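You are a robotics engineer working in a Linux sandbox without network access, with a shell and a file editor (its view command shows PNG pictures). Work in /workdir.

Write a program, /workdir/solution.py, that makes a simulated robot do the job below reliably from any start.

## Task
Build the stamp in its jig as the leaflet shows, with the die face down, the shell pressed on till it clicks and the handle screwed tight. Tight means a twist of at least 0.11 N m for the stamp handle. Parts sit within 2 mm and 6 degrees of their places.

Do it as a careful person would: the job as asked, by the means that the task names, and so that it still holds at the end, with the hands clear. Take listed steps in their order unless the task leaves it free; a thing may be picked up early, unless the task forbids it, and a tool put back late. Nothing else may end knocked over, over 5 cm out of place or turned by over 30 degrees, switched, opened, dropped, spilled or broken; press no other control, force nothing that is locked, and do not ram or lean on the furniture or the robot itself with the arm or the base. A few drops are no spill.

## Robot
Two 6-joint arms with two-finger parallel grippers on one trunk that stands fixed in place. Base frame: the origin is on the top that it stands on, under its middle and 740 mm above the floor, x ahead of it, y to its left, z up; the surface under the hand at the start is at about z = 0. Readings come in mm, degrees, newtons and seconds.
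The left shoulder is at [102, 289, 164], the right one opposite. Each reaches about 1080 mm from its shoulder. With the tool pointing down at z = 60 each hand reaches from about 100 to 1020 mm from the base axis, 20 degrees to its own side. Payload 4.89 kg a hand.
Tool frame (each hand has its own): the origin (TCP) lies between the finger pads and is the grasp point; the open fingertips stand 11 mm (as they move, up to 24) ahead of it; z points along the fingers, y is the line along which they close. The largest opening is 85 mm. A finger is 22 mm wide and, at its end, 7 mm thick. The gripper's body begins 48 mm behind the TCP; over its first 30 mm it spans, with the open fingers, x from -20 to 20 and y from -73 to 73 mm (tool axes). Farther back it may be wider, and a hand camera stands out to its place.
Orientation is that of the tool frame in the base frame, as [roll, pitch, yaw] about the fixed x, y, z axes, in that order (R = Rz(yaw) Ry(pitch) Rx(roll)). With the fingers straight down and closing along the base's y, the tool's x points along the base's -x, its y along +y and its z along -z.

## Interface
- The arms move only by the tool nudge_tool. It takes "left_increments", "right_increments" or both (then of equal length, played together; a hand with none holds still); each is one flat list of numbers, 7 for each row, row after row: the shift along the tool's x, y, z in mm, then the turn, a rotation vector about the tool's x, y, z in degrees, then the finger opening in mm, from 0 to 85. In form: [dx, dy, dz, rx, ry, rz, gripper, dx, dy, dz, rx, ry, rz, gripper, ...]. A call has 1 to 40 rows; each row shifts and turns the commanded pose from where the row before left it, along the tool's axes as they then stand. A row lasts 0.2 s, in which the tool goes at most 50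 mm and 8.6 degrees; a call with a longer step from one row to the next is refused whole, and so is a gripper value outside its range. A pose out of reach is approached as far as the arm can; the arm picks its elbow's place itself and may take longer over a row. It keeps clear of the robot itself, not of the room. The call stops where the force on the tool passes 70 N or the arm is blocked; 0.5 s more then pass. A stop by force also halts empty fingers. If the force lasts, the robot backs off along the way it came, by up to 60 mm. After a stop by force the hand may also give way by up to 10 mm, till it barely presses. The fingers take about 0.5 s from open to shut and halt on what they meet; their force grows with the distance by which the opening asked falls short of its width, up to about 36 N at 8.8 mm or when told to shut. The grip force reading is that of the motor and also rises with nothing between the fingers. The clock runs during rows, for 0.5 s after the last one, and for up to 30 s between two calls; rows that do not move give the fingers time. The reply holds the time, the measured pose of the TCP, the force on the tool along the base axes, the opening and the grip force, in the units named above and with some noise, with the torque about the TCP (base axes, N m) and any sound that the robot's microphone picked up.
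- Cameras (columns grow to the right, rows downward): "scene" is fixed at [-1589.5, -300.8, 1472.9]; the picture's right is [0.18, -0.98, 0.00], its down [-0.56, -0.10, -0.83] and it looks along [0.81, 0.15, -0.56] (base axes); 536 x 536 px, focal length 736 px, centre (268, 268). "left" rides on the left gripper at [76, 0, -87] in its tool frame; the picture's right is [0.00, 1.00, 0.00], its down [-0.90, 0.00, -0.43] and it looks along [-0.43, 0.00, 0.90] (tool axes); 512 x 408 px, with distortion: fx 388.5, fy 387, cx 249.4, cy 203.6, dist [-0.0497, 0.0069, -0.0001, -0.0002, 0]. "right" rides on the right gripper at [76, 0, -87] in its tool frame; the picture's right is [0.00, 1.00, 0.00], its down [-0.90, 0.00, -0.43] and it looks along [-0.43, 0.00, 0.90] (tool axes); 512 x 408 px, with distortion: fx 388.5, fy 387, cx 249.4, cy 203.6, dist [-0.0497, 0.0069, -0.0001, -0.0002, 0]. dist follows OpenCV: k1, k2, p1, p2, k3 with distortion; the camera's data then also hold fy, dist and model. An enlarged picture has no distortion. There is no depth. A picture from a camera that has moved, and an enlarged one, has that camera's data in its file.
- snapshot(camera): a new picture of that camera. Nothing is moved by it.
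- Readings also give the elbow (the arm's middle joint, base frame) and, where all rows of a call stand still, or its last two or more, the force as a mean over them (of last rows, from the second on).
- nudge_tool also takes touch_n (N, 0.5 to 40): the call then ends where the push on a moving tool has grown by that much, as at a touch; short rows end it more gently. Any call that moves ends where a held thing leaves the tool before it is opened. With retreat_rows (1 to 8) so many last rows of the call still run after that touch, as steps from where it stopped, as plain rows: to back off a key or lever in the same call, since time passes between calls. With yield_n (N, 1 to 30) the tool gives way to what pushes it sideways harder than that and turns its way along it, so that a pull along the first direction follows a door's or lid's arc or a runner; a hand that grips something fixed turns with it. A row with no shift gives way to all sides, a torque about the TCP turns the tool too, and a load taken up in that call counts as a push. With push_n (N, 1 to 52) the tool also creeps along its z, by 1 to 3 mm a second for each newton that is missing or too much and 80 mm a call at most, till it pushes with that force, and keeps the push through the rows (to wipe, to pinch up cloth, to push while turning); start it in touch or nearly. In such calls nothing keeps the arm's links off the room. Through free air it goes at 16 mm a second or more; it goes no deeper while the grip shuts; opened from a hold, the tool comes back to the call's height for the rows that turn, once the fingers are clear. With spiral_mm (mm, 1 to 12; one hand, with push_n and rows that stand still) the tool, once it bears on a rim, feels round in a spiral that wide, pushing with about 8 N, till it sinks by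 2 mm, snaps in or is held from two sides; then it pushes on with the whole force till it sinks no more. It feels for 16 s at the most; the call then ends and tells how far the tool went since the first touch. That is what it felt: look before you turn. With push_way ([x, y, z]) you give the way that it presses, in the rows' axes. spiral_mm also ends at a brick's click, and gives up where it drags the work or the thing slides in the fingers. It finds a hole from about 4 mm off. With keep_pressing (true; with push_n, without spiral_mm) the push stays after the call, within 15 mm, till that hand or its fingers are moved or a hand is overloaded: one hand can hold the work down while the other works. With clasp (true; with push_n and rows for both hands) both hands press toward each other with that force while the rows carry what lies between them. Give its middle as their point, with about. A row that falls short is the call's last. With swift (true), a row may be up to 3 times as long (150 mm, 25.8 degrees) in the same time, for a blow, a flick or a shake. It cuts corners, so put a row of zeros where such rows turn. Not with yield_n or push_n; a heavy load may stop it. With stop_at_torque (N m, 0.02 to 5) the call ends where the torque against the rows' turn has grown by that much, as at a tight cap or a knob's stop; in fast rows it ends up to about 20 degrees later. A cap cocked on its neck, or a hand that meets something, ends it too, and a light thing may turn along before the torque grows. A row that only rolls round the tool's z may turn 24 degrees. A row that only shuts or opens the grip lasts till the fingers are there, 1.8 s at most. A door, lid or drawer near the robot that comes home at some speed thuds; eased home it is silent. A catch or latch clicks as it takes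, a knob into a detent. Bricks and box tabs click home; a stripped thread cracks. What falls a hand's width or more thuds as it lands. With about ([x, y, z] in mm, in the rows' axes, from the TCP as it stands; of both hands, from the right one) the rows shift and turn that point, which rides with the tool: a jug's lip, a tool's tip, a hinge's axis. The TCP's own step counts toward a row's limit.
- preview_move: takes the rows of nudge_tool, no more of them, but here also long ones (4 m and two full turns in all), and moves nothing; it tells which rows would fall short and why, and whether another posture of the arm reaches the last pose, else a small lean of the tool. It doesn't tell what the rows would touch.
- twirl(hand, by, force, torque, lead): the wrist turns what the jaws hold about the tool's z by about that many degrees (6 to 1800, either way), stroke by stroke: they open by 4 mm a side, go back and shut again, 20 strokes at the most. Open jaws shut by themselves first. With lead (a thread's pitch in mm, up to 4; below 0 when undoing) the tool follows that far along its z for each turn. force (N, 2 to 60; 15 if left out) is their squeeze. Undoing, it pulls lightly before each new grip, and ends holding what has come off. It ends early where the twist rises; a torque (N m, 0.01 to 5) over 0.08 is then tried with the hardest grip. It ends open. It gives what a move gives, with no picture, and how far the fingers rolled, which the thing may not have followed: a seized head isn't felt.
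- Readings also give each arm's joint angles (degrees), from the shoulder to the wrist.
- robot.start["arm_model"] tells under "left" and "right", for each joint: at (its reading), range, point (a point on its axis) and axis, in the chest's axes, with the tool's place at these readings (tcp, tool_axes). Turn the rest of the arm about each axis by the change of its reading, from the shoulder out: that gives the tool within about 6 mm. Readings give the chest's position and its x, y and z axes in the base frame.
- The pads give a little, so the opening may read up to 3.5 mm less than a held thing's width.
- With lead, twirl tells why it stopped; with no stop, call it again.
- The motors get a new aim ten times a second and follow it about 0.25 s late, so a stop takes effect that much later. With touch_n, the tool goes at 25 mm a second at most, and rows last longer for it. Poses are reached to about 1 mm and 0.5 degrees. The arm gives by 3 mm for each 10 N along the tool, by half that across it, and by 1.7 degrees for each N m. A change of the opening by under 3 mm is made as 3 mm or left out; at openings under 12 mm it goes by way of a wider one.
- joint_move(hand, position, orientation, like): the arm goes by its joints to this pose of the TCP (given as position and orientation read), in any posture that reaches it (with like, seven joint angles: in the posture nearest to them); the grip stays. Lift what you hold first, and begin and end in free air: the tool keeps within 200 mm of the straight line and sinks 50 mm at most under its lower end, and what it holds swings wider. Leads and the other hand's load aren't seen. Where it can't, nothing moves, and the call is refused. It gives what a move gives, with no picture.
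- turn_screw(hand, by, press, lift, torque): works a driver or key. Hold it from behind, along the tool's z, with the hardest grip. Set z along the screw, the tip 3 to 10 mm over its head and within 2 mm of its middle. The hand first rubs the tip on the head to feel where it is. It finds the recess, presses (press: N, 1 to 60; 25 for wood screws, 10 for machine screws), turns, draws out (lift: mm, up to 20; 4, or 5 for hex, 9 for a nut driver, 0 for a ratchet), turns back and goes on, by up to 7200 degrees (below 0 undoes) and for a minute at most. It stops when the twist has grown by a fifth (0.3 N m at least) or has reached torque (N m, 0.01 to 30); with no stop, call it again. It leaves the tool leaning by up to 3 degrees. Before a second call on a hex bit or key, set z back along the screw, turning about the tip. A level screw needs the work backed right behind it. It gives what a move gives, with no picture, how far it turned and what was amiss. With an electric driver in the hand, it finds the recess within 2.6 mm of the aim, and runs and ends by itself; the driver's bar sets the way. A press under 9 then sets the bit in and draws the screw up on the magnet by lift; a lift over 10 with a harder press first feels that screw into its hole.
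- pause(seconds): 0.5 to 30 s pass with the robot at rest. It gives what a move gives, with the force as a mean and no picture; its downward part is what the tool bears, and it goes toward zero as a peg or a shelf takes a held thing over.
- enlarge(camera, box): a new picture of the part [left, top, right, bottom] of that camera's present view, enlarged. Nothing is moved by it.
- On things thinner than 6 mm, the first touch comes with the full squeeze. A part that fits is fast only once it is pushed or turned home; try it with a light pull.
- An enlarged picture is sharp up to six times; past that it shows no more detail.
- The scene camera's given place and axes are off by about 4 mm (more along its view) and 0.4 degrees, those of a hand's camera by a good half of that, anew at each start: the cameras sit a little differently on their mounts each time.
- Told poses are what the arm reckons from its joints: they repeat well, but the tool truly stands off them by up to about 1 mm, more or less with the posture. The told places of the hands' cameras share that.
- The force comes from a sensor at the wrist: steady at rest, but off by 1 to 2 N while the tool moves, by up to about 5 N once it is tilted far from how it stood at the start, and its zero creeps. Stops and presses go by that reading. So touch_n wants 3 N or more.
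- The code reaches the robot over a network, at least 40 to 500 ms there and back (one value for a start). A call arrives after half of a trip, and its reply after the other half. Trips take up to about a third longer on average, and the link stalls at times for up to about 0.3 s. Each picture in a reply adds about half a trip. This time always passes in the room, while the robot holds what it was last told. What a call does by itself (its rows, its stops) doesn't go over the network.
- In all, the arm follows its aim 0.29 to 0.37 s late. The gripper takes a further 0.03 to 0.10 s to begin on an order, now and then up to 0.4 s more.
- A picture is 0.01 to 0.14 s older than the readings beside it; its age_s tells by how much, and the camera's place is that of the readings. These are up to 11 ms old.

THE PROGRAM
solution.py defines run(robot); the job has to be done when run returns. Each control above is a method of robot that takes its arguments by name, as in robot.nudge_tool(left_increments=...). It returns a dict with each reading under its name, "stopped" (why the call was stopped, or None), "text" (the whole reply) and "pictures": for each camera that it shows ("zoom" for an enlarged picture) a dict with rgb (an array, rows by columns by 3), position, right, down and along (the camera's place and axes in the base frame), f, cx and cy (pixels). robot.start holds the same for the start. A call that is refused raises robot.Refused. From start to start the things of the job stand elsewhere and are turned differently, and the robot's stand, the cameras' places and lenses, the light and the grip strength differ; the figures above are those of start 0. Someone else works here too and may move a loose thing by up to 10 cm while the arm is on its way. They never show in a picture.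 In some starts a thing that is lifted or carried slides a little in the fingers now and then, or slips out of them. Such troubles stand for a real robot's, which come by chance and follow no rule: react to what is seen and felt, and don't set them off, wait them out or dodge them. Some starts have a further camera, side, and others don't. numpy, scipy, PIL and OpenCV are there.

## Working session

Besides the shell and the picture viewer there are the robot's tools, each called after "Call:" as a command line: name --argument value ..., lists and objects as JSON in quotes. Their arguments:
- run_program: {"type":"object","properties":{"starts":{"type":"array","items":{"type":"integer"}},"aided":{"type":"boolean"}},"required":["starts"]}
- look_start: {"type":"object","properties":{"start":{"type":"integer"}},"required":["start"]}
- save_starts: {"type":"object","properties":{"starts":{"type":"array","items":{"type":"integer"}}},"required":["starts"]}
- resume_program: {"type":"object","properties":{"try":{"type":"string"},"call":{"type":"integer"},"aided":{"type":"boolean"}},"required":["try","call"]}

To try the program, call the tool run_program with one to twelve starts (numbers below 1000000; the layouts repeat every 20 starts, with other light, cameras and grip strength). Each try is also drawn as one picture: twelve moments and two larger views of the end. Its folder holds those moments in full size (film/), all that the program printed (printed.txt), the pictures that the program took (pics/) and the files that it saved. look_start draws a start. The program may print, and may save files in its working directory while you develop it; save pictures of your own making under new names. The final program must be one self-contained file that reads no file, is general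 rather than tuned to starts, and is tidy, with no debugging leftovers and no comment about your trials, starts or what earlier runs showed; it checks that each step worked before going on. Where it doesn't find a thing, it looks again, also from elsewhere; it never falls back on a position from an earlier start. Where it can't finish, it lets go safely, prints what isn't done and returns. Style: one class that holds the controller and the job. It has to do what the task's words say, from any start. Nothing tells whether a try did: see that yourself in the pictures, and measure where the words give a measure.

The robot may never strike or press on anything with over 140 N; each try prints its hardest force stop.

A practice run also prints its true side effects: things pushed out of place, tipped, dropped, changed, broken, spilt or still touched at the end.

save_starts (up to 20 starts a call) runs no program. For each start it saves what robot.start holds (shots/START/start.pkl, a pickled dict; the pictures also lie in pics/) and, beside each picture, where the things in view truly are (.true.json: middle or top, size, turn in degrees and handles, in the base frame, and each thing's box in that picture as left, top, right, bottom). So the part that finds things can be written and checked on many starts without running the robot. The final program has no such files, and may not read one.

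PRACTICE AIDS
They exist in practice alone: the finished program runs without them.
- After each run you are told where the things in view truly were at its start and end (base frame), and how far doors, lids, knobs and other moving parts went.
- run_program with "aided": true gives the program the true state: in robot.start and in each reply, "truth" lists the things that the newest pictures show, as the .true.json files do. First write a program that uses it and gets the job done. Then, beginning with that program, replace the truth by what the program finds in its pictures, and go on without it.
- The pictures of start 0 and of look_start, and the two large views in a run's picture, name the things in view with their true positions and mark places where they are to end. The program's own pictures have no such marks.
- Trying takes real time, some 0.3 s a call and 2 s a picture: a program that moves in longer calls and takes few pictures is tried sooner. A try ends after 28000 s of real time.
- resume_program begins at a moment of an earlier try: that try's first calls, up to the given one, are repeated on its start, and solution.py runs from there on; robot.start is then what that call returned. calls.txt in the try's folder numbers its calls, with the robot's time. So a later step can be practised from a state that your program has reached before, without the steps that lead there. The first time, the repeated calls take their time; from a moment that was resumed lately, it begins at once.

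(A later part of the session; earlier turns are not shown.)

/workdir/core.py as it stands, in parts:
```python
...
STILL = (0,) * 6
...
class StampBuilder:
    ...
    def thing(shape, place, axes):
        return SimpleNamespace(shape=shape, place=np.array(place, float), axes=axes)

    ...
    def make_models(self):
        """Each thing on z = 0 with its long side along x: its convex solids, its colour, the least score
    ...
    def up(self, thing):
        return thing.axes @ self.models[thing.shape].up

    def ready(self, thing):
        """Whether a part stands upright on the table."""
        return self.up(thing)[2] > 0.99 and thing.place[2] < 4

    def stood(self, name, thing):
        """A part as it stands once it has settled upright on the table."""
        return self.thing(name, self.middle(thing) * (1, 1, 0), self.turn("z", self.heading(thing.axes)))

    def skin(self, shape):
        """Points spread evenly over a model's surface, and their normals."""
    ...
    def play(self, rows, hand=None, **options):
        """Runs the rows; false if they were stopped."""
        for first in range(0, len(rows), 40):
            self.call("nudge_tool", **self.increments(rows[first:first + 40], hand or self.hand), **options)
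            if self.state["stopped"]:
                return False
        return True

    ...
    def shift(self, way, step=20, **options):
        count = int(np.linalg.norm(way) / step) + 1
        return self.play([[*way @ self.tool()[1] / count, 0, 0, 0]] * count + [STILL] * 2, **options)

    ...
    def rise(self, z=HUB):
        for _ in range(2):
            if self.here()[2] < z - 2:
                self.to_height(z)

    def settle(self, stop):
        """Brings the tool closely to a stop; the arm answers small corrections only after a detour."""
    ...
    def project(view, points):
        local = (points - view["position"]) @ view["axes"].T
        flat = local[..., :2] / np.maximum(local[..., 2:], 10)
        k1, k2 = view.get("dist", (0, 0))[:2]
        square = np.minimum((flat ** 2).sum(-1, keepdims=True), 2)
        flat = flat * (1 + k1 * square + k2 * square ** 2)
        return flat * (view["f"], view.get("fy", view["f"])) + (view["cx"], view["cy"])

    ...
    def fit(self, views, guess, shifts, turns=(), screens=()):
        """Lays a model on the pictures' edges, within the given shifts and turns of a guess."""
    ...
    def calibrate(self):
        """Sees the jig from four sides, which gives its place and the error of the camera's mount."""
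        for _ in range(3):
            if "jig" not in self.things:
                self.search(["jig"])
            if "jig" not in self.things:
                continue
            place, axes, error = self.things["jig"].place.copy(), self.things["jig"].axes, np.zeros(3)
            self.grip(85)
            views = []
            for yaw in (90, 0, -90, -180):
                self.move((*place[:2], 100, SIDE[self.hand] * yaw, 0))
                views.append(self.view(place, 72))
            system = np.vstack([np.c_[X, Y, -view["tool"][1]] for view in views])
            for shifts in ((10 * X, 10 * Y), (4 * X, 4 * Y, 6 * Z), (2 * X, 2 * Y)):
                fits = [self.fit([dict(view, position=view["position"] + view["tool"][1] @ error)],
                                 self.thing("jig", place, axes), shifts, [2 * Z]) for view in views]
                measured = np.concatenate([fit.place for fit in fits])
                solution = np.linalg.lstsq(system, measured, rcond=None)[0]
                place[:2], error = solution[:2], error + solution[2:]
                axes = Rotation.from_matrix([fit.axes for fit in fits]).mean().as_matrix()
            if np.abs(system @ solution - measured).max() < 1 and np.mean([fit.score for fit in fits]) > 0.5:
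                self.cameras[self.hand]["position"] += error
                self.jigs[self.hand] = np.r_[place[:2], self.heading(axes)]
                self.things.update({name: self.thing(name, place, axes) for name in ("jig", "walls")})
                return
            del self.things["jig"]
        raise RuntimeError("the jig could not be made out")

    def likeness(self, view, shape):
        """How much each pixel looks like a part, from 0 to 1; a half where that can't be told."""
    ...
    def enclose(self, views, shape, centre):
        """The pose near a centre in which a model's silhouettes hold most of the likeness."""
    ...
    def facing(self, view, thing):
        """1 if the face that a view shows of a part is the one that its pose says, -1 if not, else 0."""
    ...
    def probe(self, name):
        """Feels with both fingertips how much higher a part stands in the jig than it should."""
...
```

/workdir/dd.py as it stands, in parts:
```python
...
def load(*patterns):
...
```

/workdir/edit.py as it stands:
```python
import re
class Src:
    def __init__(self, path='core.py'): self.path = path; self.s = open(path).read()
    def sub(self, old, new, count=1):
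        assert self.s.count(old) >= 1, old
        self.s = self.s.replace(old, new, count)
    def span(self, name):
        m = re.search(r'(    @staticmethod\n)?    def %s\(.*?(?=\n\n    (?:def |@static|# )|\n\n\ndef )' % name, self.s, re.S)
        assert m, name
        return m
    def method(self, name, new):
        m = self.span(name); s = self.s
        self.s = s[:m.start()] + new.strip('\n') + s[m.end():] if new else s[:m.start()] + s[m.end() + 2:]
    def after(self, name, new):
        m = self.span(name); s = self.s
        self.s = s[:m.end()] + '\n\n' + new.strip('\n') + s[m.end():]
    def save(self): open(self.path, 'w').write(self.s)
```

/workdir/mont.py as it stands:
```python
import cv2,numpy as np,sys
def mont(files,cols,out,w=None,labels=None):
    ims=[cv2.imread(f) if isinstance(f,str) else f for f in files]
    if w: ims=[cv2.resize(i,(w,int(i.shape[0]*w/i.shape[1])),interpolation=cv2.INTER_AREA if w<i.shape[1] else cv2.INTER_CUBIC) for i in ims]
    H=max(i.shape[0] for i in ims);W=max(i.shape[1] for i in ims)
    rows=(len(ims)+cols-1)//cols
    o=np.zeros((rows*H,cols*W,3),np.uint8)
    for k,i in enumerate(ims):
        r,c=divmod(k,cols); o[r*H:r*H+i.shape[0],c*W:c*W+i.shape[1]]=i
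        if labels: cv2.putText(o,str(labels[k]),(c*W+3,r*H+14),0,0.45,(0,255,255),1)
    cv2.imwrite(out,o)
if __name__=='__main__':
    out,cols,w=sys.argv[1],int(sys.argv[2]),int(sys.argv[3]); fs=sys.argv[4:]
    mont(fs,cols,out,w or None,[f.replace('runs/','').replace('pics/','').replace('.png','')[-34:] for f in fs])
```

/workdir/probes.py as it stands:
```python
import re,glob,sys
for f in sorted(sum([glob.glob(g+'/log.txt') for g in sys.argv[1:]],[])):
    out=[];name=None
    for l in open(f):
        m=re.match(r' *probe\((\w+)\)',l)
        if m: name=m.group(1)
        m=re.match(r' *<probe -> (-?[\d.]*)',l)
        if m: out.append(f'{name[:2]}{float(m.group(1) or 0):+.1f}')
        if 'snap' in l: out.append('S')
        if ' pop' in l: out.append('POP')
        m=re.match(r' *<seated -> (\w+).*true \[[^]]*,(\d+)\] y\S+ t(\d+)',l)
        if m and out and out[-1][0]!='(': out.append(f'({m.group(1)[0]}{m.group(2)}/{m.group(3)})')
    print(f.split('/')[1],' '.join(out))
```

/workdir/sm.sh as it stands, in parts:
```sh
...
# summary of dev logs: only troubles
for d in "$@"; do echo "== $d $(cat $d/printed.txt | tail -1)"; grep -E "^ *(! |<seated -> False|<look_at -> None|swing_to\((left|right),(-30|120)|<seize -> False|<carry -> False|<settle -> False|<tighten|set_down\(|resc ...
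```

```bash
cd /workdir; python3 probes.py 'runs/030_*' | cut -c1-400; sed -n '/install(die/,/install(felt/p' runs/030_start1/log.txt | sed -e 's/^ *//' | grep -E "^(!|seize|<seize|<seated|<probe|<put|<carry|<pick|pick)" | sed -e 's/stopped in row//' -e 's/the force on the tool changed by as much as was asked; the commanded pose now/touch/' -e 's/nudge_tool//' | cut -c1-190 | tail -34
```

```text
030_start0 fr-0.5 (T20/0) di-0.7 (T17/0) fe-0.4 (T26/0) sh-0.6 S sh-1.7 (T33/0) ha-0.4 ha-0.7
030_start1 fr-0.0 (T20/0) di+2.4 di+2.4 di+2.4 (F18/6) di+2.2 di+2.4 di+2.2 (F18/6) di+2.4 di+2.2 di+2.3 (F18/6) di+2.5 di+2.5 di+2.4 (F18/6) di+2.2 di+2.6 di+2.2 (F18/6) di+2.3 di+2.4 di+2.4 (F18/6) di+2.4 di+2.3 di+2.1 (F18/6) di+2.2 di+2.2 di+2.3 (F18/6) di+2.4 di+2.2 di+2.4 (F18/6) di+2.3 di+2.4 di+2.2 (F18/6) di+2.5 di+0.1 (T17/0) fe-0.2 (T26/0) sh+0.0 S sh-1.4 (T33/0) ha-0.1 ha-0.2
030_start10 fr-0.0 (T20/0) di+0.0 (T17/0) fe-0.1 (T26/0) sh+0.0 S sh-1.6 (T33/0) ha-0.1 ha-0.2
030_start11 fr-0.1 (T20/0) di+2.4 di+2.3 di+2.4 (F18/5) di+2.5 di+2.1 di+2.3 (F19/5) di+2.3 di+2.4 di+2.3 (F19/5) di+2.2 di+2.3 di-0.2 (T17/0) fe-0.3 (T26/0) sh+0.0 S sh-1.3 (T33/0) ha-0.2 ha-0.2
030_start12 fr+0.4 (T20/0) di+0.4 (T17/0) fe+0.6 (T26/0) sh+0.4 S sh-0.9 (T33/0) ha+0.0 ha+0.7
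030_start14 fr+0.1 (T20/0) di-0.2 (T17/0) fe-0.1 (T26/0) sh-0.2 S sh-1.4 (T33/0) ha-0.2 ha-0.3
030_start15 fr-0.0 (T20/0) di+0.2 (T17/0) fe-0.3 (T26/0) sh+0.3 S sh-1.0 (T33/0) ha+0.0 ha+0.2
030_start16 fr+0.3 (T20/0) di+0.1 (T17/0) fe+0.1 (T26/0) sh+0.4 S sh-0.9 (T33/0) ha+0.2 ha+0.2
030_start18 fr-0.0 (T20/0) di-0.1 (T17/0) fe+0.3 (T26/0) sh+0.0 S sh-1.3 (T33/0) ha+0.1 ha+0.1
030_start19 fr-0.4 (T20/0) di-0.5 (T17/0) fe-0.5 (T26/0) sh-0.6 S sh-1.6 (T33/0) ha-0.4 ha-0.4
030_start3 fr+0.3 (T20/0) di+0.3 (T17/0) fe+0.0 (T26/0) sh+0.2 S sh-1.1 (T33/0) ha+0.1 ha+0.2
030_start7 fr-0.1 (T20/0) di+0.2 (T17/0) fe+0.1 (T26/0) sh+0.0 S sh-0.9 (T33/0) ha+0.3 ha+0.5
pick(<shape=die place=[338.2,-0.49,15.6] score=0.47 yaw=90.3 tilt=15>) t=790.7 #465
<pick -> False @[365.6,-37.9,129.5,115,-0] w=84.8  
!  #468  18 (right hand): touch   [340.6, -0.4, 48.2] F [0.6, -0.7, 0.9] w 16.0 
<probe -> 2.24 @[340.6,-0.4,48.2,0,-0] w=16.0  
!  #471  16 (right hand): touch   [340.5, -0.1, 48.2] F [-0.2, -0.1, 0.6] w 16.0 
<probe -> 2.24 @[340.5,-0.1,48.2,0.1,-0.1] w=16.0  
!  #474  16 (right hand): touch   [339.9, 0.2, 48.3] F [0.4, -0.4, 0.6] w 16.0 
<probe -> 2.34 @[339.9,0.2,48.3,0.1,0.4] w=16.0  
<seated -> False @[339.9,0.2,48.3,0.1,0.4] w=16.0 true [340,-1,18] y-90.0 t6 
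pick(<shape=die place=[338.9,-0.14,15.5] score=0.49 yaw=-91.2 tilt=12>) t=887.7 #526
<pick -> False @[365.7,-54.2,130.5,114.8,-0.2] w=85.2  
!  #529  18 (right hand): touch   [339.9, -0.3, 48.4] F [0.1, -1.0, 0.5] w 16.5 
<probe -> 2.44 @[339.9,-0.3,48.4,0.2,0] w=16.5  
!  #532  16 (right hand): touch   [340.2, 0.2, 48.2] F [0.2, -0.6, 0.8] w 16.5 
<probe -> 2.24 @[340.2,0.2,48.2,0.2,-0.1] w=16.5  
!  #535  16 (right hand): touch   [340.0, 0.2, 48.4] F [0.4, -0.5, 0.7] w 16.5 
<probe -> 2.44 @[340,0.2,48.4,0.2,0] w=16.5  
<seated -> False @[340,0.2,48.4,0.2,0] w=16.5 true [340,0,18] y-90.0 t6 
pick(<shape=die place=[338.2,-0.46,15] score=0.49 yaw=-90 tilt=14>) t=935.0 #551
<pick -> False @[364.9,-55.1,129.9,114.9,-0] w=85.2  
!  #554  18 (right hand): touch   [340.4, 0.3, 48.3] F [-0.3, -0.6, 0.8] w 16.5 
<probe -> 2.34 @[340.4,0.3,48.3,0.3,-0.3] w=16.5  
!  #557  16 (right hand): touch   [340.4, 0.1, 48.4] F [0.5, -0.1, 0.5] w 16.5 
<probe -> 2.44 @[340.4,0.1,48.4,0.3,0.1] w=16.5  
!  #560  17 (right hand): touch   [340.4, 0.1, 48.2] F [-0.4, -0.1, 0.5] w 16.5 
<probe -> 2.24 @[340.4,0.1,48.2,-0.2,-0] w=16.5  
<seated -> False @[340.4,0.1,48.2,-0.2,-0] w=16.5 true [340,-1,18] y-90.0 t6 
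pick(<shape=die place=[337.7,-0.62,15.7] score=0.49 yaw=90.5 tilt=18>) t=1030.9 #612
<pick -> False @[366.5,-54.4,130.2,114.8,-0.1] w=85.2  
!  #615  18 (right hand): touch   [340.3, 0.7, 48.5] F [0.4, -0.2, 1.0] w 15.5 
<probe -> 2.54 @[340.3,0.7,48.5,0,-0.2] w=15.5  
!  #618  17 (right hand): touch   [340.5, -0.2, 46.1] F [0.5, -0.1, 1.0] w 15.5 
<probe -> 0.14 @[340.5,-0.2,46.1,0,0.2] w=15.5  
<seated -> True @[340.5,-0.2,46.1,0,0.2] w=15.5 true [340,-1,17] y-90.0 t0 
```

```bash
cd /workdir; sed -n '/install(die/,/install(felt/p' runs/030_start11/log.txt | sed -e 's/^ *//' | grep -E "^(!|fit|<seize|<seated|<settle|<insert|<carry|<pick)" | sed -e 's/stopped in row//' -e 's/the force on the tool changed by as much as was asked; the commanded pose now/touch/' -e 's/nudge_tool//' | cut -c1-150 | head -9; grep -E "fit <shape=frame|cpu" runs/030_start11/log.txt | tail -2 | cut -c1-170
cat > rub1.py <<'E'
import numpy as np
def run(robot):
    def go(rows, **o):
        r = robot.nudge_tool(right_increments=[float(v) for row in rows for v in (*row, 0, 0, 0, 16)], **o)
        print(r['right_position'], r['right_contact_force'], r['stopped'], r.get('heard'))
        return r
    print(robot.start['right_position'])
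    go([(0, 0, 0)] * 3, push_n=8)
    for s in (1, -1, -1, 1):
        go([(0.8 * s, 0, 0)] * 3 + [(0, 0, 0)] * 2, push_n=8)
    for s in (1, -1, -1, 1):
        go([(0, 0.8 * s, 0)] * 3 + [(0, 0, 0)] * 2, push_n=8)
E
cp rub1.py solution.py
```

```text
fit <shape=die place=[414.2,314.8,0] score=0.99 yaw=147.7> from [414.8,315.5,0] true [414,315,5] y-33.0 t0 #60
<seize -> True @[414.5,315.3,25,57.8,-0.2] w=48.1  
<pick -> True @[414.5,315.3,25,57.8,-0.2] w=48.1  
<carry -> True @[239.8,1.2,60,0,-0.1] w=48.1  
<settle -> True @[241.2,0.1,59.2,0.1,0.1] w=48.1  
<insert -> None @[241.3,0.1,50.4,0.1,0.1] w=48.1  
!  #74  19 (right hand): touch   [240.9, -0.2, 48.4] F [0.5, -0.5, 1.3] w 15.9 
!  #77  16 (right hand): touch   [240.5, 0.7, 48.3] F [0.7, -0.1, 1.0] w 15.9 
!  #80  16 (right hand): touch   [239.9, 0.5, 48.4] F [0.3, -0.2, 1.0] w 15.5 
    fit <shape=frame place=[240.4,0.24,12] score=0.89 yaw=90.1> from [240.2,-0.22,12] true [240,0,20] y90.0 t0 #53
cpu 40.681532993999994 {'right': array([ 2.40239682e+02, -2.22484833e-01,  9.02082021e+01]), 'left': array([ 2.40035998e+02, -5.85497910e-02,  8.98303838e+01])}
```

Call:
resume_program --try "030_start1" --call 160

```text
start 1: the program ran to its end; ended at 293 s after 9 calls; force stops 0; side effects: fs die is still touched; fs die does not stay where it was left; picture: runs/031_start1/film.png
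truly, at the start (base frame, mm): stamp frame middle [431.0, 134.0, 8.0], turned -94.0 degrees; stamp die middle [114.0, 65.0, 5.0], turned -149.0 degrees; ink felt middle [346.0, 136.0, 5.0], turned -87.0 degrees; stamp shell middle [273.0, -138.0, 14.0], turned -166.0 degrees; stamp handle middle [463.0, 25.0, 14.0], turned -35.0 degrees; pack of photo paper middle [662.0, 557.0, 39.0], turned -93.0 degrees; pack of photo paper middle [660.0, 560.0, 13.0], turned -86.0 degrees; leaflet middle [630.0, 107.0, 133.0], turned -88.0 degrees
truly, at the end (base frame, mm): stamp frame middle [340.0, -1.0, 20.0], turned 90.0 degrees; stamp die middle [340.0, -1.0, 18.0], turned -90.0 degrees; ink felt middle [346.0, 136.0, 5.0], turned -87.0 degrees; stamp shell middle [273.0, -138.0, 14.0], turned -166.0 degrees; stamp handle middle [463.0, 25.0, 14.0], turned -35.0 degrees; leaflet middle [630.0, 107.0, 133.0], turned -88.0 degrees
[339.7, 0.1, 78.2]
[339.9, 0.1, 70.4] [0.3, 0.1, 0.4] None None
[337.4, 0.1, 58.1] [-0.1, -0.9, 4.5] None None
[339.9, 0.1, 48.8] [0.1, -0.4, 0.4] None None
[341.0, 0.2, 48.2] [-4.8, -0.3, 7.0] None None
[340.9, 0.3, 48.3] [0.9, -2.5, 8.7] None None
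[340.7, 1.3, 48.3] [0.6, -5.3, 9.3] None None
[340.7, 0.9, 48.4] [-0.1, 0.7, 8.4] None None
[340.6, -0.8, 48.1] [0.1, 2.2, 7.1] None None
[340.6, -0.1, 48.3] [1.3, -2.3, 8.2] None None
```

```bash
cd /workdir; sed -n '/install(die/,/install(felt/p' runs/030_start1/log.txt | grep -m3 -E "^ *! " | cut -c1-60; grep -m2 -A0 "probe(die)" runs/030_start1/log.txt
```

```text
      ! nudge_tool #156 stopped in row 12 (right hand): the 
      ! nudge_tool #161 stopped in row 18 (right hand): the 
      ! nudge_tool #164 stopped in row 16 (right hand): the 
    probe(die) t=276.0 #159
--
    probe(die) t=283.6 #162
```

```bash
cd /workdir; cat > rub1.py <<'E'
import numpy as np
def run(robot):
    def go(rows, **o):
        r = robot.nudge_tool(right_increments=[float(v) for row in rows for v in (*row, 0, 0, 0, 16)], **o)
        print(r['right_position'], r['right_contact_force'], r['stopped'], r.get('heard'))
        return r
    print(robot.start['right_position'])
    go([(0, 0, 0)] * 3, push_n=5)
    for s in (1, 1, -1, -1, -1, -1, 1, 1):
        go([(0.6 * s, 0, 0)] * 3 + [(0, 0, 0)] * 2, push_n=5)
    for s in (1, -1, -1, 1):
        go([(0, 1.0 * s, 0)] * 3 + [(0, 0, 0)] * 2, push_n=5)
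E
cp rub1.py solution.py
```

```text
(no output)
```

Call:
resume_program --try "030_start1" --call 161

```text
start 1: the program ran to its end; ended at 304 s after 13 calls; force stops 0; side effects: fs die is still touched; picture: runs/032_start1/film.png
truly, at the start (base frame, mm): stamp frame middle [431.0, 134.0, 8.0], turned -94.0 degrees; stamp die middle [114.0, 65.0, 5.0], turned -149.0 degrees; ink felt middle [346.0, 136.0, 5.0], turned -87.0 degrees; stamp shell middle [273.0, -138.0, 14.0], turned -166.0 degrees; stamp handle middle [463.0, 25.0, 14.0], turned -35.0 degrees; pack of photo paper middle [662.0, 557.0, 39.0], turned -93.0 degrees; pack of photo paper middle [660.0, 560.0, 13.0], turned -86.0 degrees; leaflet middle [630.0, 107.0, 133.0], turned -88.0 degrees
truly, at the end (base frame, mm): stamp frame middle [339.0, -1.0, 20.0], turned 90.0 degrees; stamp die middle [339.0, -1.0, 17.0], turned -90.0 degrees; ink felt middle [346.0, 136.0, 5.0], turned -87.0 degrees; stamp shell middle [273.0, -138.0, 14.0], turned -166.0 degrees; stamp handle middle [463.0, 25.0, 14.0], turned -35.0 degrees; leaflet middle [630.0, 107.0, 133.0], turned -88.0 degrees
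[339.8, 0.3, 48.4]
[339.8, 0.4, 48.4] [-0.3, -1.2, 6.0] None None
[338.6, -0.3, 45.9] [1.7, -0.9, 4.5] None None
[337.5, 0.2, 45.8] [2.6, -1.5, 5.2] None None
[338.1, 0.5, 46.1] [-0.5, -1.5, 5.7] None None
[339.3, 0.3, 45.8] [-2.2, 0.0, 3.4] None None
[341.1, -0.1, 46.0] [-3.6, 0.0, 4.4] None None
[342.8, 0.1, 45.9] [-3.7, -1.1, 4.4] None None
[342.6, 0.1, 45.9] [1.5, -1.7, 6.0] None None
[341.2, 0.4, 45.9] [0.3, -1.3, 6.0] None None
[340.4, 2.4, 45.8] [0.7, -4.8, 7.0] None None
[340.6, 0.7, 45.9] [-0.1, 1.0, 3.1] None None
[340.5, -1.9, 45.9] [0.5, 3.1, 4.3] None None
[340.6, -0.4, 46.0] [0.4, -1.6, 5.8] None None
```

Call:
resume_program --try "030_start11" --call 74

```text
start 11: the program ran to its end; ended at 165 s after 13 calls; force stops 0; side effects: fs die is still touched; picture: runs/033_start11/film.png
truly, at the start (base frame, mm): stamp die middle [414.0, 315.0, 5.0], turned -33.0 degrees; leaflet middle [503.0, -134.0, 133.0], turned -91.0 degrees; pack of photo paper middle [562.0, 557.0, 39.0], turned -93.0 degrees; pack of photo paper middle [560.0, 560.0, 13.0], turned -86.0 degrees
truly, at the end (base frame, mm): stamp frame middle [239.0, 0.0, 20.0], turned 90.0 degrees; stamp die middle [239.0, 0.0, 17.0], turned -90.0 degrees; leaflet middle [503.0, -134.0, 133.0], turned -91.0 degrees
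[240.8, -0.1, 48.6]
[241.0, -0.1, 48.5] [0.0, -1.2, 5.8] None None
[239.1, -0.1, 48.3] [0.3, 0.3, 5.6] None None
[238.2, 0.2, 48.1] [4.3, 0.1, 4.6] None None
[238.1, 0.1, 48.1] [-0.3, -1.2, 6.2] None None
[240.7, 0.4, 46.8] [0.8, 0.3, 0.3] None None
[241.5, 0.0, 45.8] [-2.8, 0.2, 3.7] None None
[242.8, 0.1, 45.8] [-5.1, 0.2, 6.9] None None
[242.7, 0.1, 45.8] [-0.4, -0.4, 4.0] None None
[241.3, 0.0, 45.8] [1.3, 0.4, 5.5] None None
[241.3, 1.7, 45.9] [1.8, -4.4, 6.5] None None
[241.0, 0.4, 46.0] [2.1, 0.2, 5.6] None None
[240.8, -1.7, 45.8] [1.6, 3.8, 4.9] None None
[240.9, 0.1, 45.8] [1.1, -1.0, 3.8] None None
```

```bash
cd /workdir; python3 - <<'E'
from edit import Src
s=Src()
s.sub('''        for _ in range(2):
            if 1.3 < excess < 10:
                self.shift(-3 * Z, 1)
                excess = self.probe(name)
''','''        for _ in range(3):
            if 1.3 < excess < 10:
                self.tamp()
                excess = self.probe(name)
''')
s.after('probe','''
    def tamp(self):
        """With the fingertips on a part, presses it down and rubs it to and fro, which slides it off a ledge."""
        rows = [(*0.9 * sign * axis, 0, 0, 0) for axis in (X, Y) for sign in np.repeat((1, -1, -1, 1), 4)]
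        self.shift(-3 * Z, 1)
        self.play([STILL] * 4 + rows + [STILL] * 2, push_n=5)
''')
s.save()
E
sed -n '/install(frame/,/install(die/p' runs/030_start1/log.txt | grep -E "pose|locate|search" | cut -c1-170 | head -12; ls runs/030_start1/loc*.jpg | head -2
```

```text
  search([frame,die,felt,shell,handle]) t=45.2 #24
  <search -> None @[320,0,300.2,0.1,0] w=85.2  
      ! nudge_tool #50 stopped in row 9 (right hand): the held thing left the tool; the commanded pose is now the measured one  [339.6, 0.9, 55.8] F [0.9, 0.2, 0.1] w 44.
  locate(frame,[362.1,33.5,55.8]) t=95.8 #54
    pose <shape=frame place=[352.5,13.7,29.6] score=0.34 yaw=89.4 tilt=154>
    pose <shape=frame place=[347.6,14.4,17.5] score=0.33 yaw=-91.8 tilt=23>
  <locate -> None @[386.7,-20.8,130.1,114.8,-0.2] w=85.2 true [350,14,26] y-91.0 t0 
  search([frame,die,felt,shell,handle]) t=114.4 #70
  <search -> None @[320.5,-0.6,300.4,0.3,0.1] w=85.2  
  locate(frame,[354.5,19.1,0]) t=148.9 #87
    pose <shape=frame place=[349.7,13.8,26.2] score=0.41 yaw=89 tilt=176>
    pose <shape=frame place=[349.7,13.7,17.1] score=0.6 yaw=-90.6>
runs/030_start1/loc070.jpg
runs/030_start1/loc102.jpg
```

```bash
cd /workdir; cat t8.py; python3 - <<'E'
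import pickle,numpy as np,cv2,core
d=pickle.load(open('runs/030_start1/loc070.pkl','rb'))[0]
b=core.StampBuilder.__new__(core.StampBuilder); b.models=b.make_models(); b.things=d['things']
ims=[]
for v in d['views'][:4]:
    L=b.likeness(v,'frame'); u=b.project(v,np.array([350,14,20.])).astype(int)
    x0,y0=np.clip(u[0]-110,0,290),np.clip(u[1]-100,0,200)
    ims.append(np.vstack([v['rgb'][y0:y0+200,x0:x0+220,::-1],np.uint8(np.dstack([L]*3)*255)[y0:y0+200,x0:x0+220]]))
cv2.imwrite('tmp.png',cv2.resize(np.hstack(ims),None,fx=1.3,fy=1.3))
E
```

```text
from dd import *
import time
from multiprocessing import Pool
def one(d):
    b = B(); b.things = d['things']; t = d['true']
    G = []; V = []; f = b.fit
    def fit(v, *a): G.append(f(v, *a)); V[:] = v; return G[-1]
    b.fit = fit; r = b.pose(d["views"], d["name"], d["centre"]); G = G[-2:]
    g = r if r is not None and hasattr(r, 'score') else max(G, key=lambda g: g.score)
    q = r or g
    tilt = np.degrees(np.arccos(np.clip(q.axes[2, 2], -1, 1))); err = b.middle(q) - t['centre']
    if d['name'] == 'felt': t['tilt'] = min(t['tilt'], 180 - t['tilt'])
    bad = r is None or np.abs(err).max() > 3 or abs(tilt - t['tilt']) > 7
    v = d['views'][min(1, len(V) - 1)]; im = v['rgb'][..., ::-1].copy()
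    for u in b.outline(v, q.shape, q.place, q.axes)[1]: cv2.circle(im, tuple(int(c) for c in u * 16), 8, (0, 255, 0), -1, cv2.LINE_AA, 4)
    return bad, f"{d['id']:10} {d['name']:6} {'NONE' if r is None else ''} s {G[0].score:.2f}/{G[1].score:.2f} err {np.round(err).astype(int)} tilt {tilt:.0f}/{t['tilt']} {[v['dbg'][0] for v in V if 'dbg' in v]}", crop(d, v, im), crop(d, v, cv2.cvtColor(np.uint8(255 * V[1]['likeness']), 8))
if __name__ == '__main__':
    D = [d for d in load(*sys.argv[2:]) if sys.argv[1] in ("all", "bad", d["name"])]; cv2.setNumThreads(1)
    with Pool(2) as p: R = p.map(one, D)
    for bad, line, *_ in R:
        if bad or sys.argv[1] in line or sys.argv[1] == 'all': print('BAD' if bad else '   ', line)
    print(sum(r[0] for r in R), 'bad of', len(R))
    mont([im for r in R if r[0] for im in r[2:]] or [R[0][2]], 8, '/tmp/m.png', 220, [r[1][:10] for r in R if r[0] for _ in (0, 1)] or None)
```

View /workdir/tmp.png

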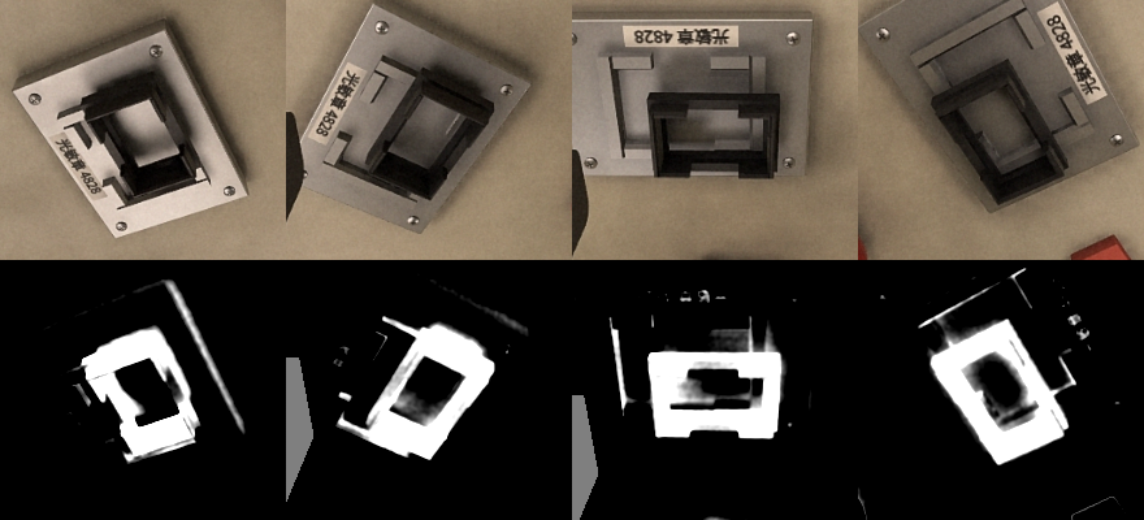

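```bash
cd /workdir; nproc; cat dd.py | head -30; (time python3 t8.py bad 'runs/026_*' 'runs/027_*' 'runs/028_*' 'runs/030_*') 2>&1 | tail -50 | cut -c1-100
```

```text
2
import pickle, glob, numpy as np, cv2, sys
import core
from core import *
from mont import mont
NAME = {'frame': 'stamp frame', 'die': 'stamp die', 'felt': 'ink felt', 'shell': 'stamp shell', 'handle': 'stamp handle'}
class B(StampBuilder):
    def __init__(self):
        self.models = self.make_models(); self.spread = qmc.Sobol(6, seed=0).random(4096) * 2 - 1
        self.dice = np.random.default_rng(0)
def load(*patterns):
    out = []
    for p in patterns:
        for f in sorted(glob.glob(p + '/drops.pkl') + glob.glob(p + '/loc*.pkl')):
            for k, d in enumerate(pickle.load(open(f, 'rb'))):
                d['id'] = f.split('/')[1].replace('_start', '.') + ':' + (f[-7:-4] if 'loc' in f else str(k))
                d['things'] = {k: v for k, v in d['things'].items() if k != d['name']}
                for t in d['things'].values():
                    if t.shape == 'standing handle': t.shape = 'handle'
                d['true'] = d['truth'].get(NAME[d['name']])
                key = lambda d: (d['id'].split(':')[0], d['name'], d['true'] and tuple(np.round(np.array(d['true']['centre']) / 6)), d['true'] and d['true']['tilt'] // 10)
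                if d['true'] and not any(key(o) == key(d) for o in out): out.append(d)
    return out
def crop(d, v, im, h=70):
    c = np.clip(StampBuilder.project(v, np.array(d['true']['centre'], float)).astype(int), h, (512 - h, 408 - h))
    return im[c[1]-h:c[1]+h, c[0]-h:c[0]+h].copy()
Still running in the background as job /tmp/bash_jobs.1000/94b45b611194 (pid 7265).
```

```bash
cd /workdir; tail -n +27 /tmp/bash_jobs.1000/94b45b611194/stdout; cp /tmp/m.png tmp.png
```

```text
BAD 026.1:477  handle NONE s 0.18/0.12 err [-179  -10   -2] tilt 66/103 []
BAD 026.14:174 die     s 0.62/0.62 err [0 0 2] tilt 45/31 []
BAD 026.14:216 die     s 0.46/0.48 err [-1  0  2] tilt 171/180 []
BAD 026.18:245 die     s 0.57/0.58 err [ 0 -1  0] tilt 170/180 []
BAD 026.7:251  die     s 0.56/0.57 err [ 0 -1  1] tilt 168/180 []
BAD 027.0:249  die     s 0.77/0.77 err [ 0 -1  0] tilt 12/0 []
BAD 027.0:278  die     s 0.69/0.68 err [ 0 -2 -1] tilt 9/0 []
BAD 027.11:056 frame  NONE s 0.16/0.19 err [ -27 -132   65] tilt 126/0 []
BAD 027.16:293 die     s 0.60/0.73 err [1 0 0] tilt 15/0 []
BAD 030.1:070  frame  NONE s 0.34/0.33 err [-1  0 -3] tilt 154/0 []
BAD 030.1:129  frame  NONE s 0.33/0.27 err [1 5 6] tilt 116/0 []
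BAD 030.1:183  die     s 0.45/0.45 err [0 2 3] tilt 19/6 []
BAD 030.11:096 die     s 0.48/0.47 err [0 1 5] tilt 8/6 []
13 bad of 299

real	10m4.852s
user	18m2.176s
sys	1m31.912s
```

View /workdir/tmp.png

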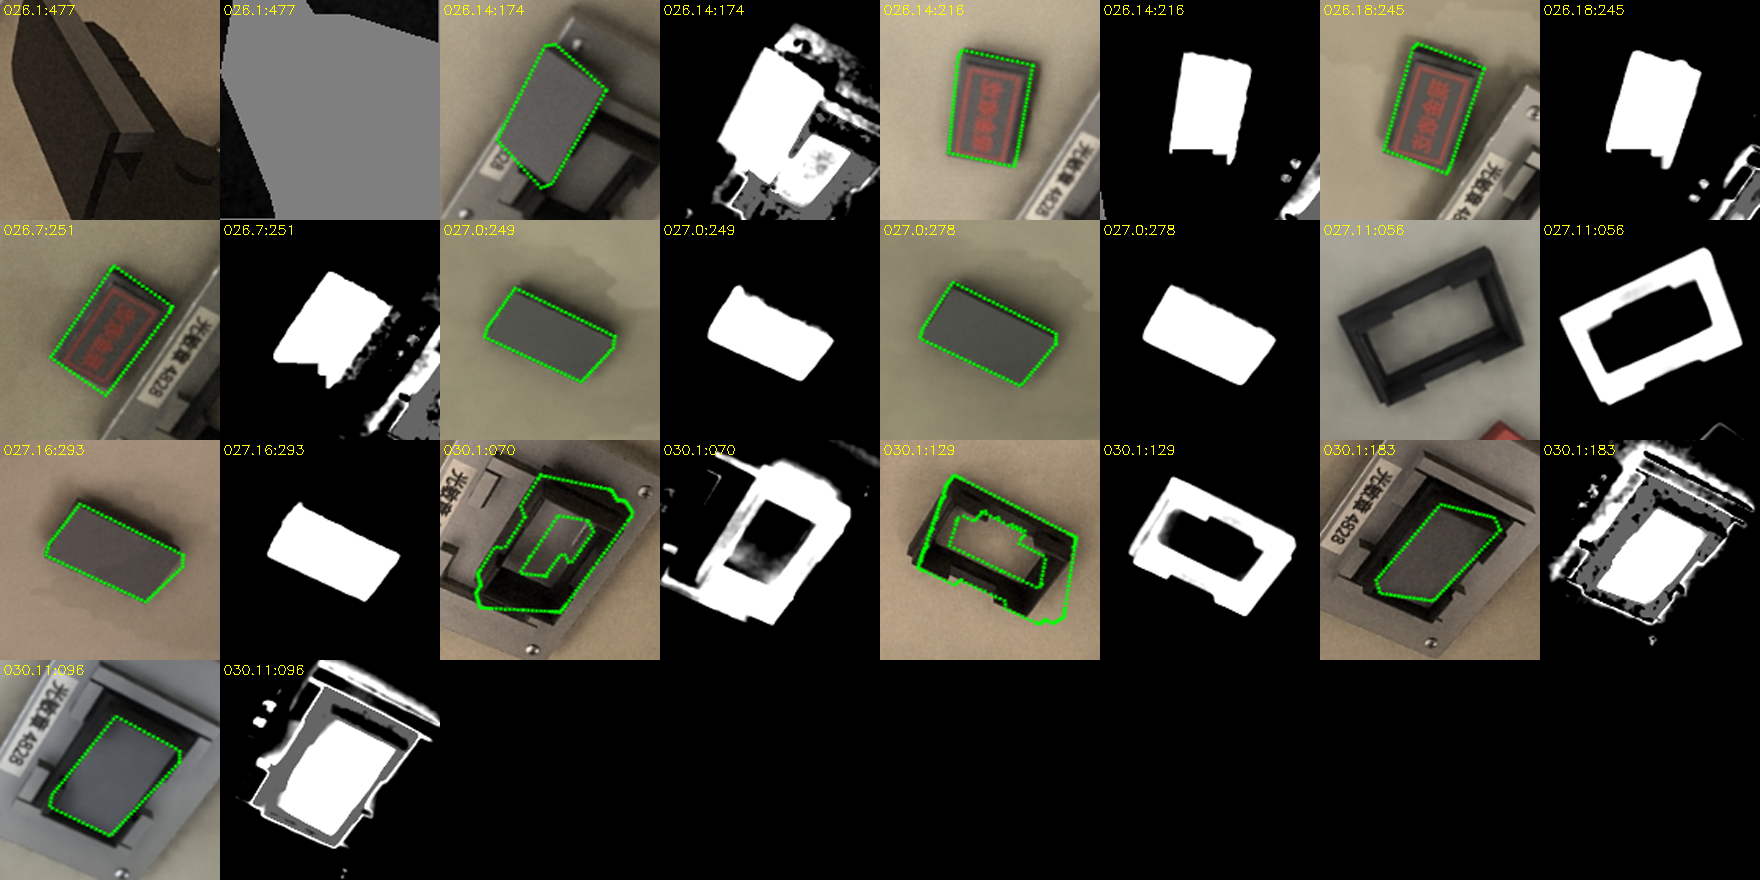

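```bash
cd /workdir; python3 - <<'E'
from edit import Src
s=Src()
s.sub("return self.up(thing)[2] > 0.99 and thing.place[2] < 4","return self.up(thing)[2] > 0.93 and thing.place[2] < 4")
s.sub("turns = Rotation.random(4000, self.dice)","""level_or_not = np.tile([(0, 0, 1, 1), (1, 1, 1, 1)], (2000, 1))
        turns = Rotation.from_quat(self.dice.normal(size=(4000, 4)) * level_or_not)""")
s.save()
E
sed -i 's/if sys.argv\[1\] in ("all", "bad", d\["name"\])\]/if sys.argv[1] in ("all", "bad") or d["name"] in sys.argv[1]]/' t8.py
(time python3 t8.py bad 'runs/026_*' 'runs/027_*' 'runs/028_*' 'runs/030_*') > t8.out 2>&1 &
sleep 575; cat t8.out | cut -c1-100
```

```text
(no output)
```

```bash
cd /workdir; sleep 60; cat t8.out | cut -c1-100
```

```text
(no output)
```

```bash
cd /workdir; for i in $(seq 50); do grep -q real t8.out && break; sleep 10; done; cat t8.out | cut -c1-100; pgrep -f t8.py
```

```text
BAD 026.1:477  handle NONE s 0.18/0.15 err [-178  -10   -2] tilt 66/103 []
BAD 026.13:194 die     s 0.66/0.65 err [ 0 -1  0] tilt 173/180 []
BAD 026.14:174 die     s 0.62/0.62 err [0 0 2] tilt 45/31 []
BAD 026.14:216 die     s 0.47/0.47 err [-1  0  2] tilt 172/180 []
BAD 026.3:094  frame   s 0.35/0.21 err [5 0 9] tilt 111/0 []
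BAD 026.7:251  die     s 0.56/0.57 err [ 0 -1  1] tilt 168/180 []
BAD 027.11:056 frame  NONE s 0.06/0.07 err [ -24 -132   48] tilt 157/0 []
BAD 030.1:183  die     s 0.46/0.47 err [0 2 4] tilt 13/6 []
BAD 030.11:096 die     s 0.48/0.47 err [0 1 5] tilt 8/6 []
9 bad of 299

real	11m51.636s
user	21m13.070s
sys	1m49.369s
```

```bash
cd /workdir; python3 - <<'E'
from edit import Src
s=Src()
s.method('pose','''
    def pose(self, views, name, centre):
        """The pose that agrees best with the views, tried either way up; a poor match is sought anew."""
        views = [dict(view, likeness=self.likeness(view, name)) for view in views]
        guesses = []
        for _ in range(3):
            found = self.enclose(views, name, centre)
            over = found.axes * (1, -1, -1)
            for guess in found, self.thing(name, found.place + (found.axes - over) @ self.skin(name)[0].mean(0), over):
                for size in (1, 0.6):
                    guess = self.fit(views, guess, 4 * size * np.eye(3), 9 * size * np.eye(3))
                guesses.append(guess)
            if max(guess.score for guess in guesses) > 0.5:
                break
        thing = max(guesses, key=lambda guess: guess.score + guess.axes[2, 2] / 25
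                    + np.mean([self.facing(view, guess) for view in views]) / 2)
        if thing.score < 0.35:
            return None
        return self.stood(name, thing) if self.ready(thing) else thing
''')
s.save()
E
awk 'length>120{print FILENAME": "FNR": "length}' core.py
sed -i 's/; G = G\[-2:\]/; G = G[1::2]/' t8.py; (time python3 t8.py frame 'runs/026_*' 'runs/027_*' 'runs/030_*') 2>&1 | awk '{print $1,$2,$3,$4,$5}' | awk '{printf "%s; ", ($1=="BAD"? $0 : $4)}' | cut -c1-1500
```

```text
0.58/0.44; 0.82/0.55; 0.79/0.53; 0.61/0.46; 0.68/0.41; 0.75/0.45; 0.69/0.51; 0.64/0.45; 0.70/0.54; 0.67/0.46; 0.76/0.54; 0.68/0.45; 0.70/0.44; 0.60/0.39; 0.71/0.57; 0.60/0.40; 0.59/0.39; 0.72/0.47; 0.75/0.49; 0.71/0.49; 0.57/0.43; 0.61/0.46; 0.74/0.52; 0.75/0.53; 0.65/0.49; 0.64/0.47; 0.35/0.21; 0.63/0.46; 0.62/0.44; 0.68/0.48; 0.51/0.39; 0.59/0.43; 0.75/0.52; 0.59/0.43; 0.78/0.54; 0.66/0.52; 0.81/0.50; 0.81/0.52; 0.60/0.44; 0.82/0.52; 0.06/0.07; 0.69/0.53; 0.68/0.42; 0.71/0.49; 0.44/0.66; 0.44/0.70; 0.84/0.55; 0.72/0.45; 0.81/0.58; 0.61/0.48; 0.62/0.47; 0.74/0.52; 0.62/0.40; 0.81/0.55; 0.73/0.57; 0.79/0.52; 0.66/0.48; 0.79/0.60; 58; ; ; ; ; 
```

```bash
cd /workdir; cp core.py core_034.py; (cat core.py; echo "SEED = 3; DROPS = dict(frame=2, die=3, felt=2, shell=1, handle=2)"; cat drop2.py dev.py) > solution.py
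```

```text
(no output)
```

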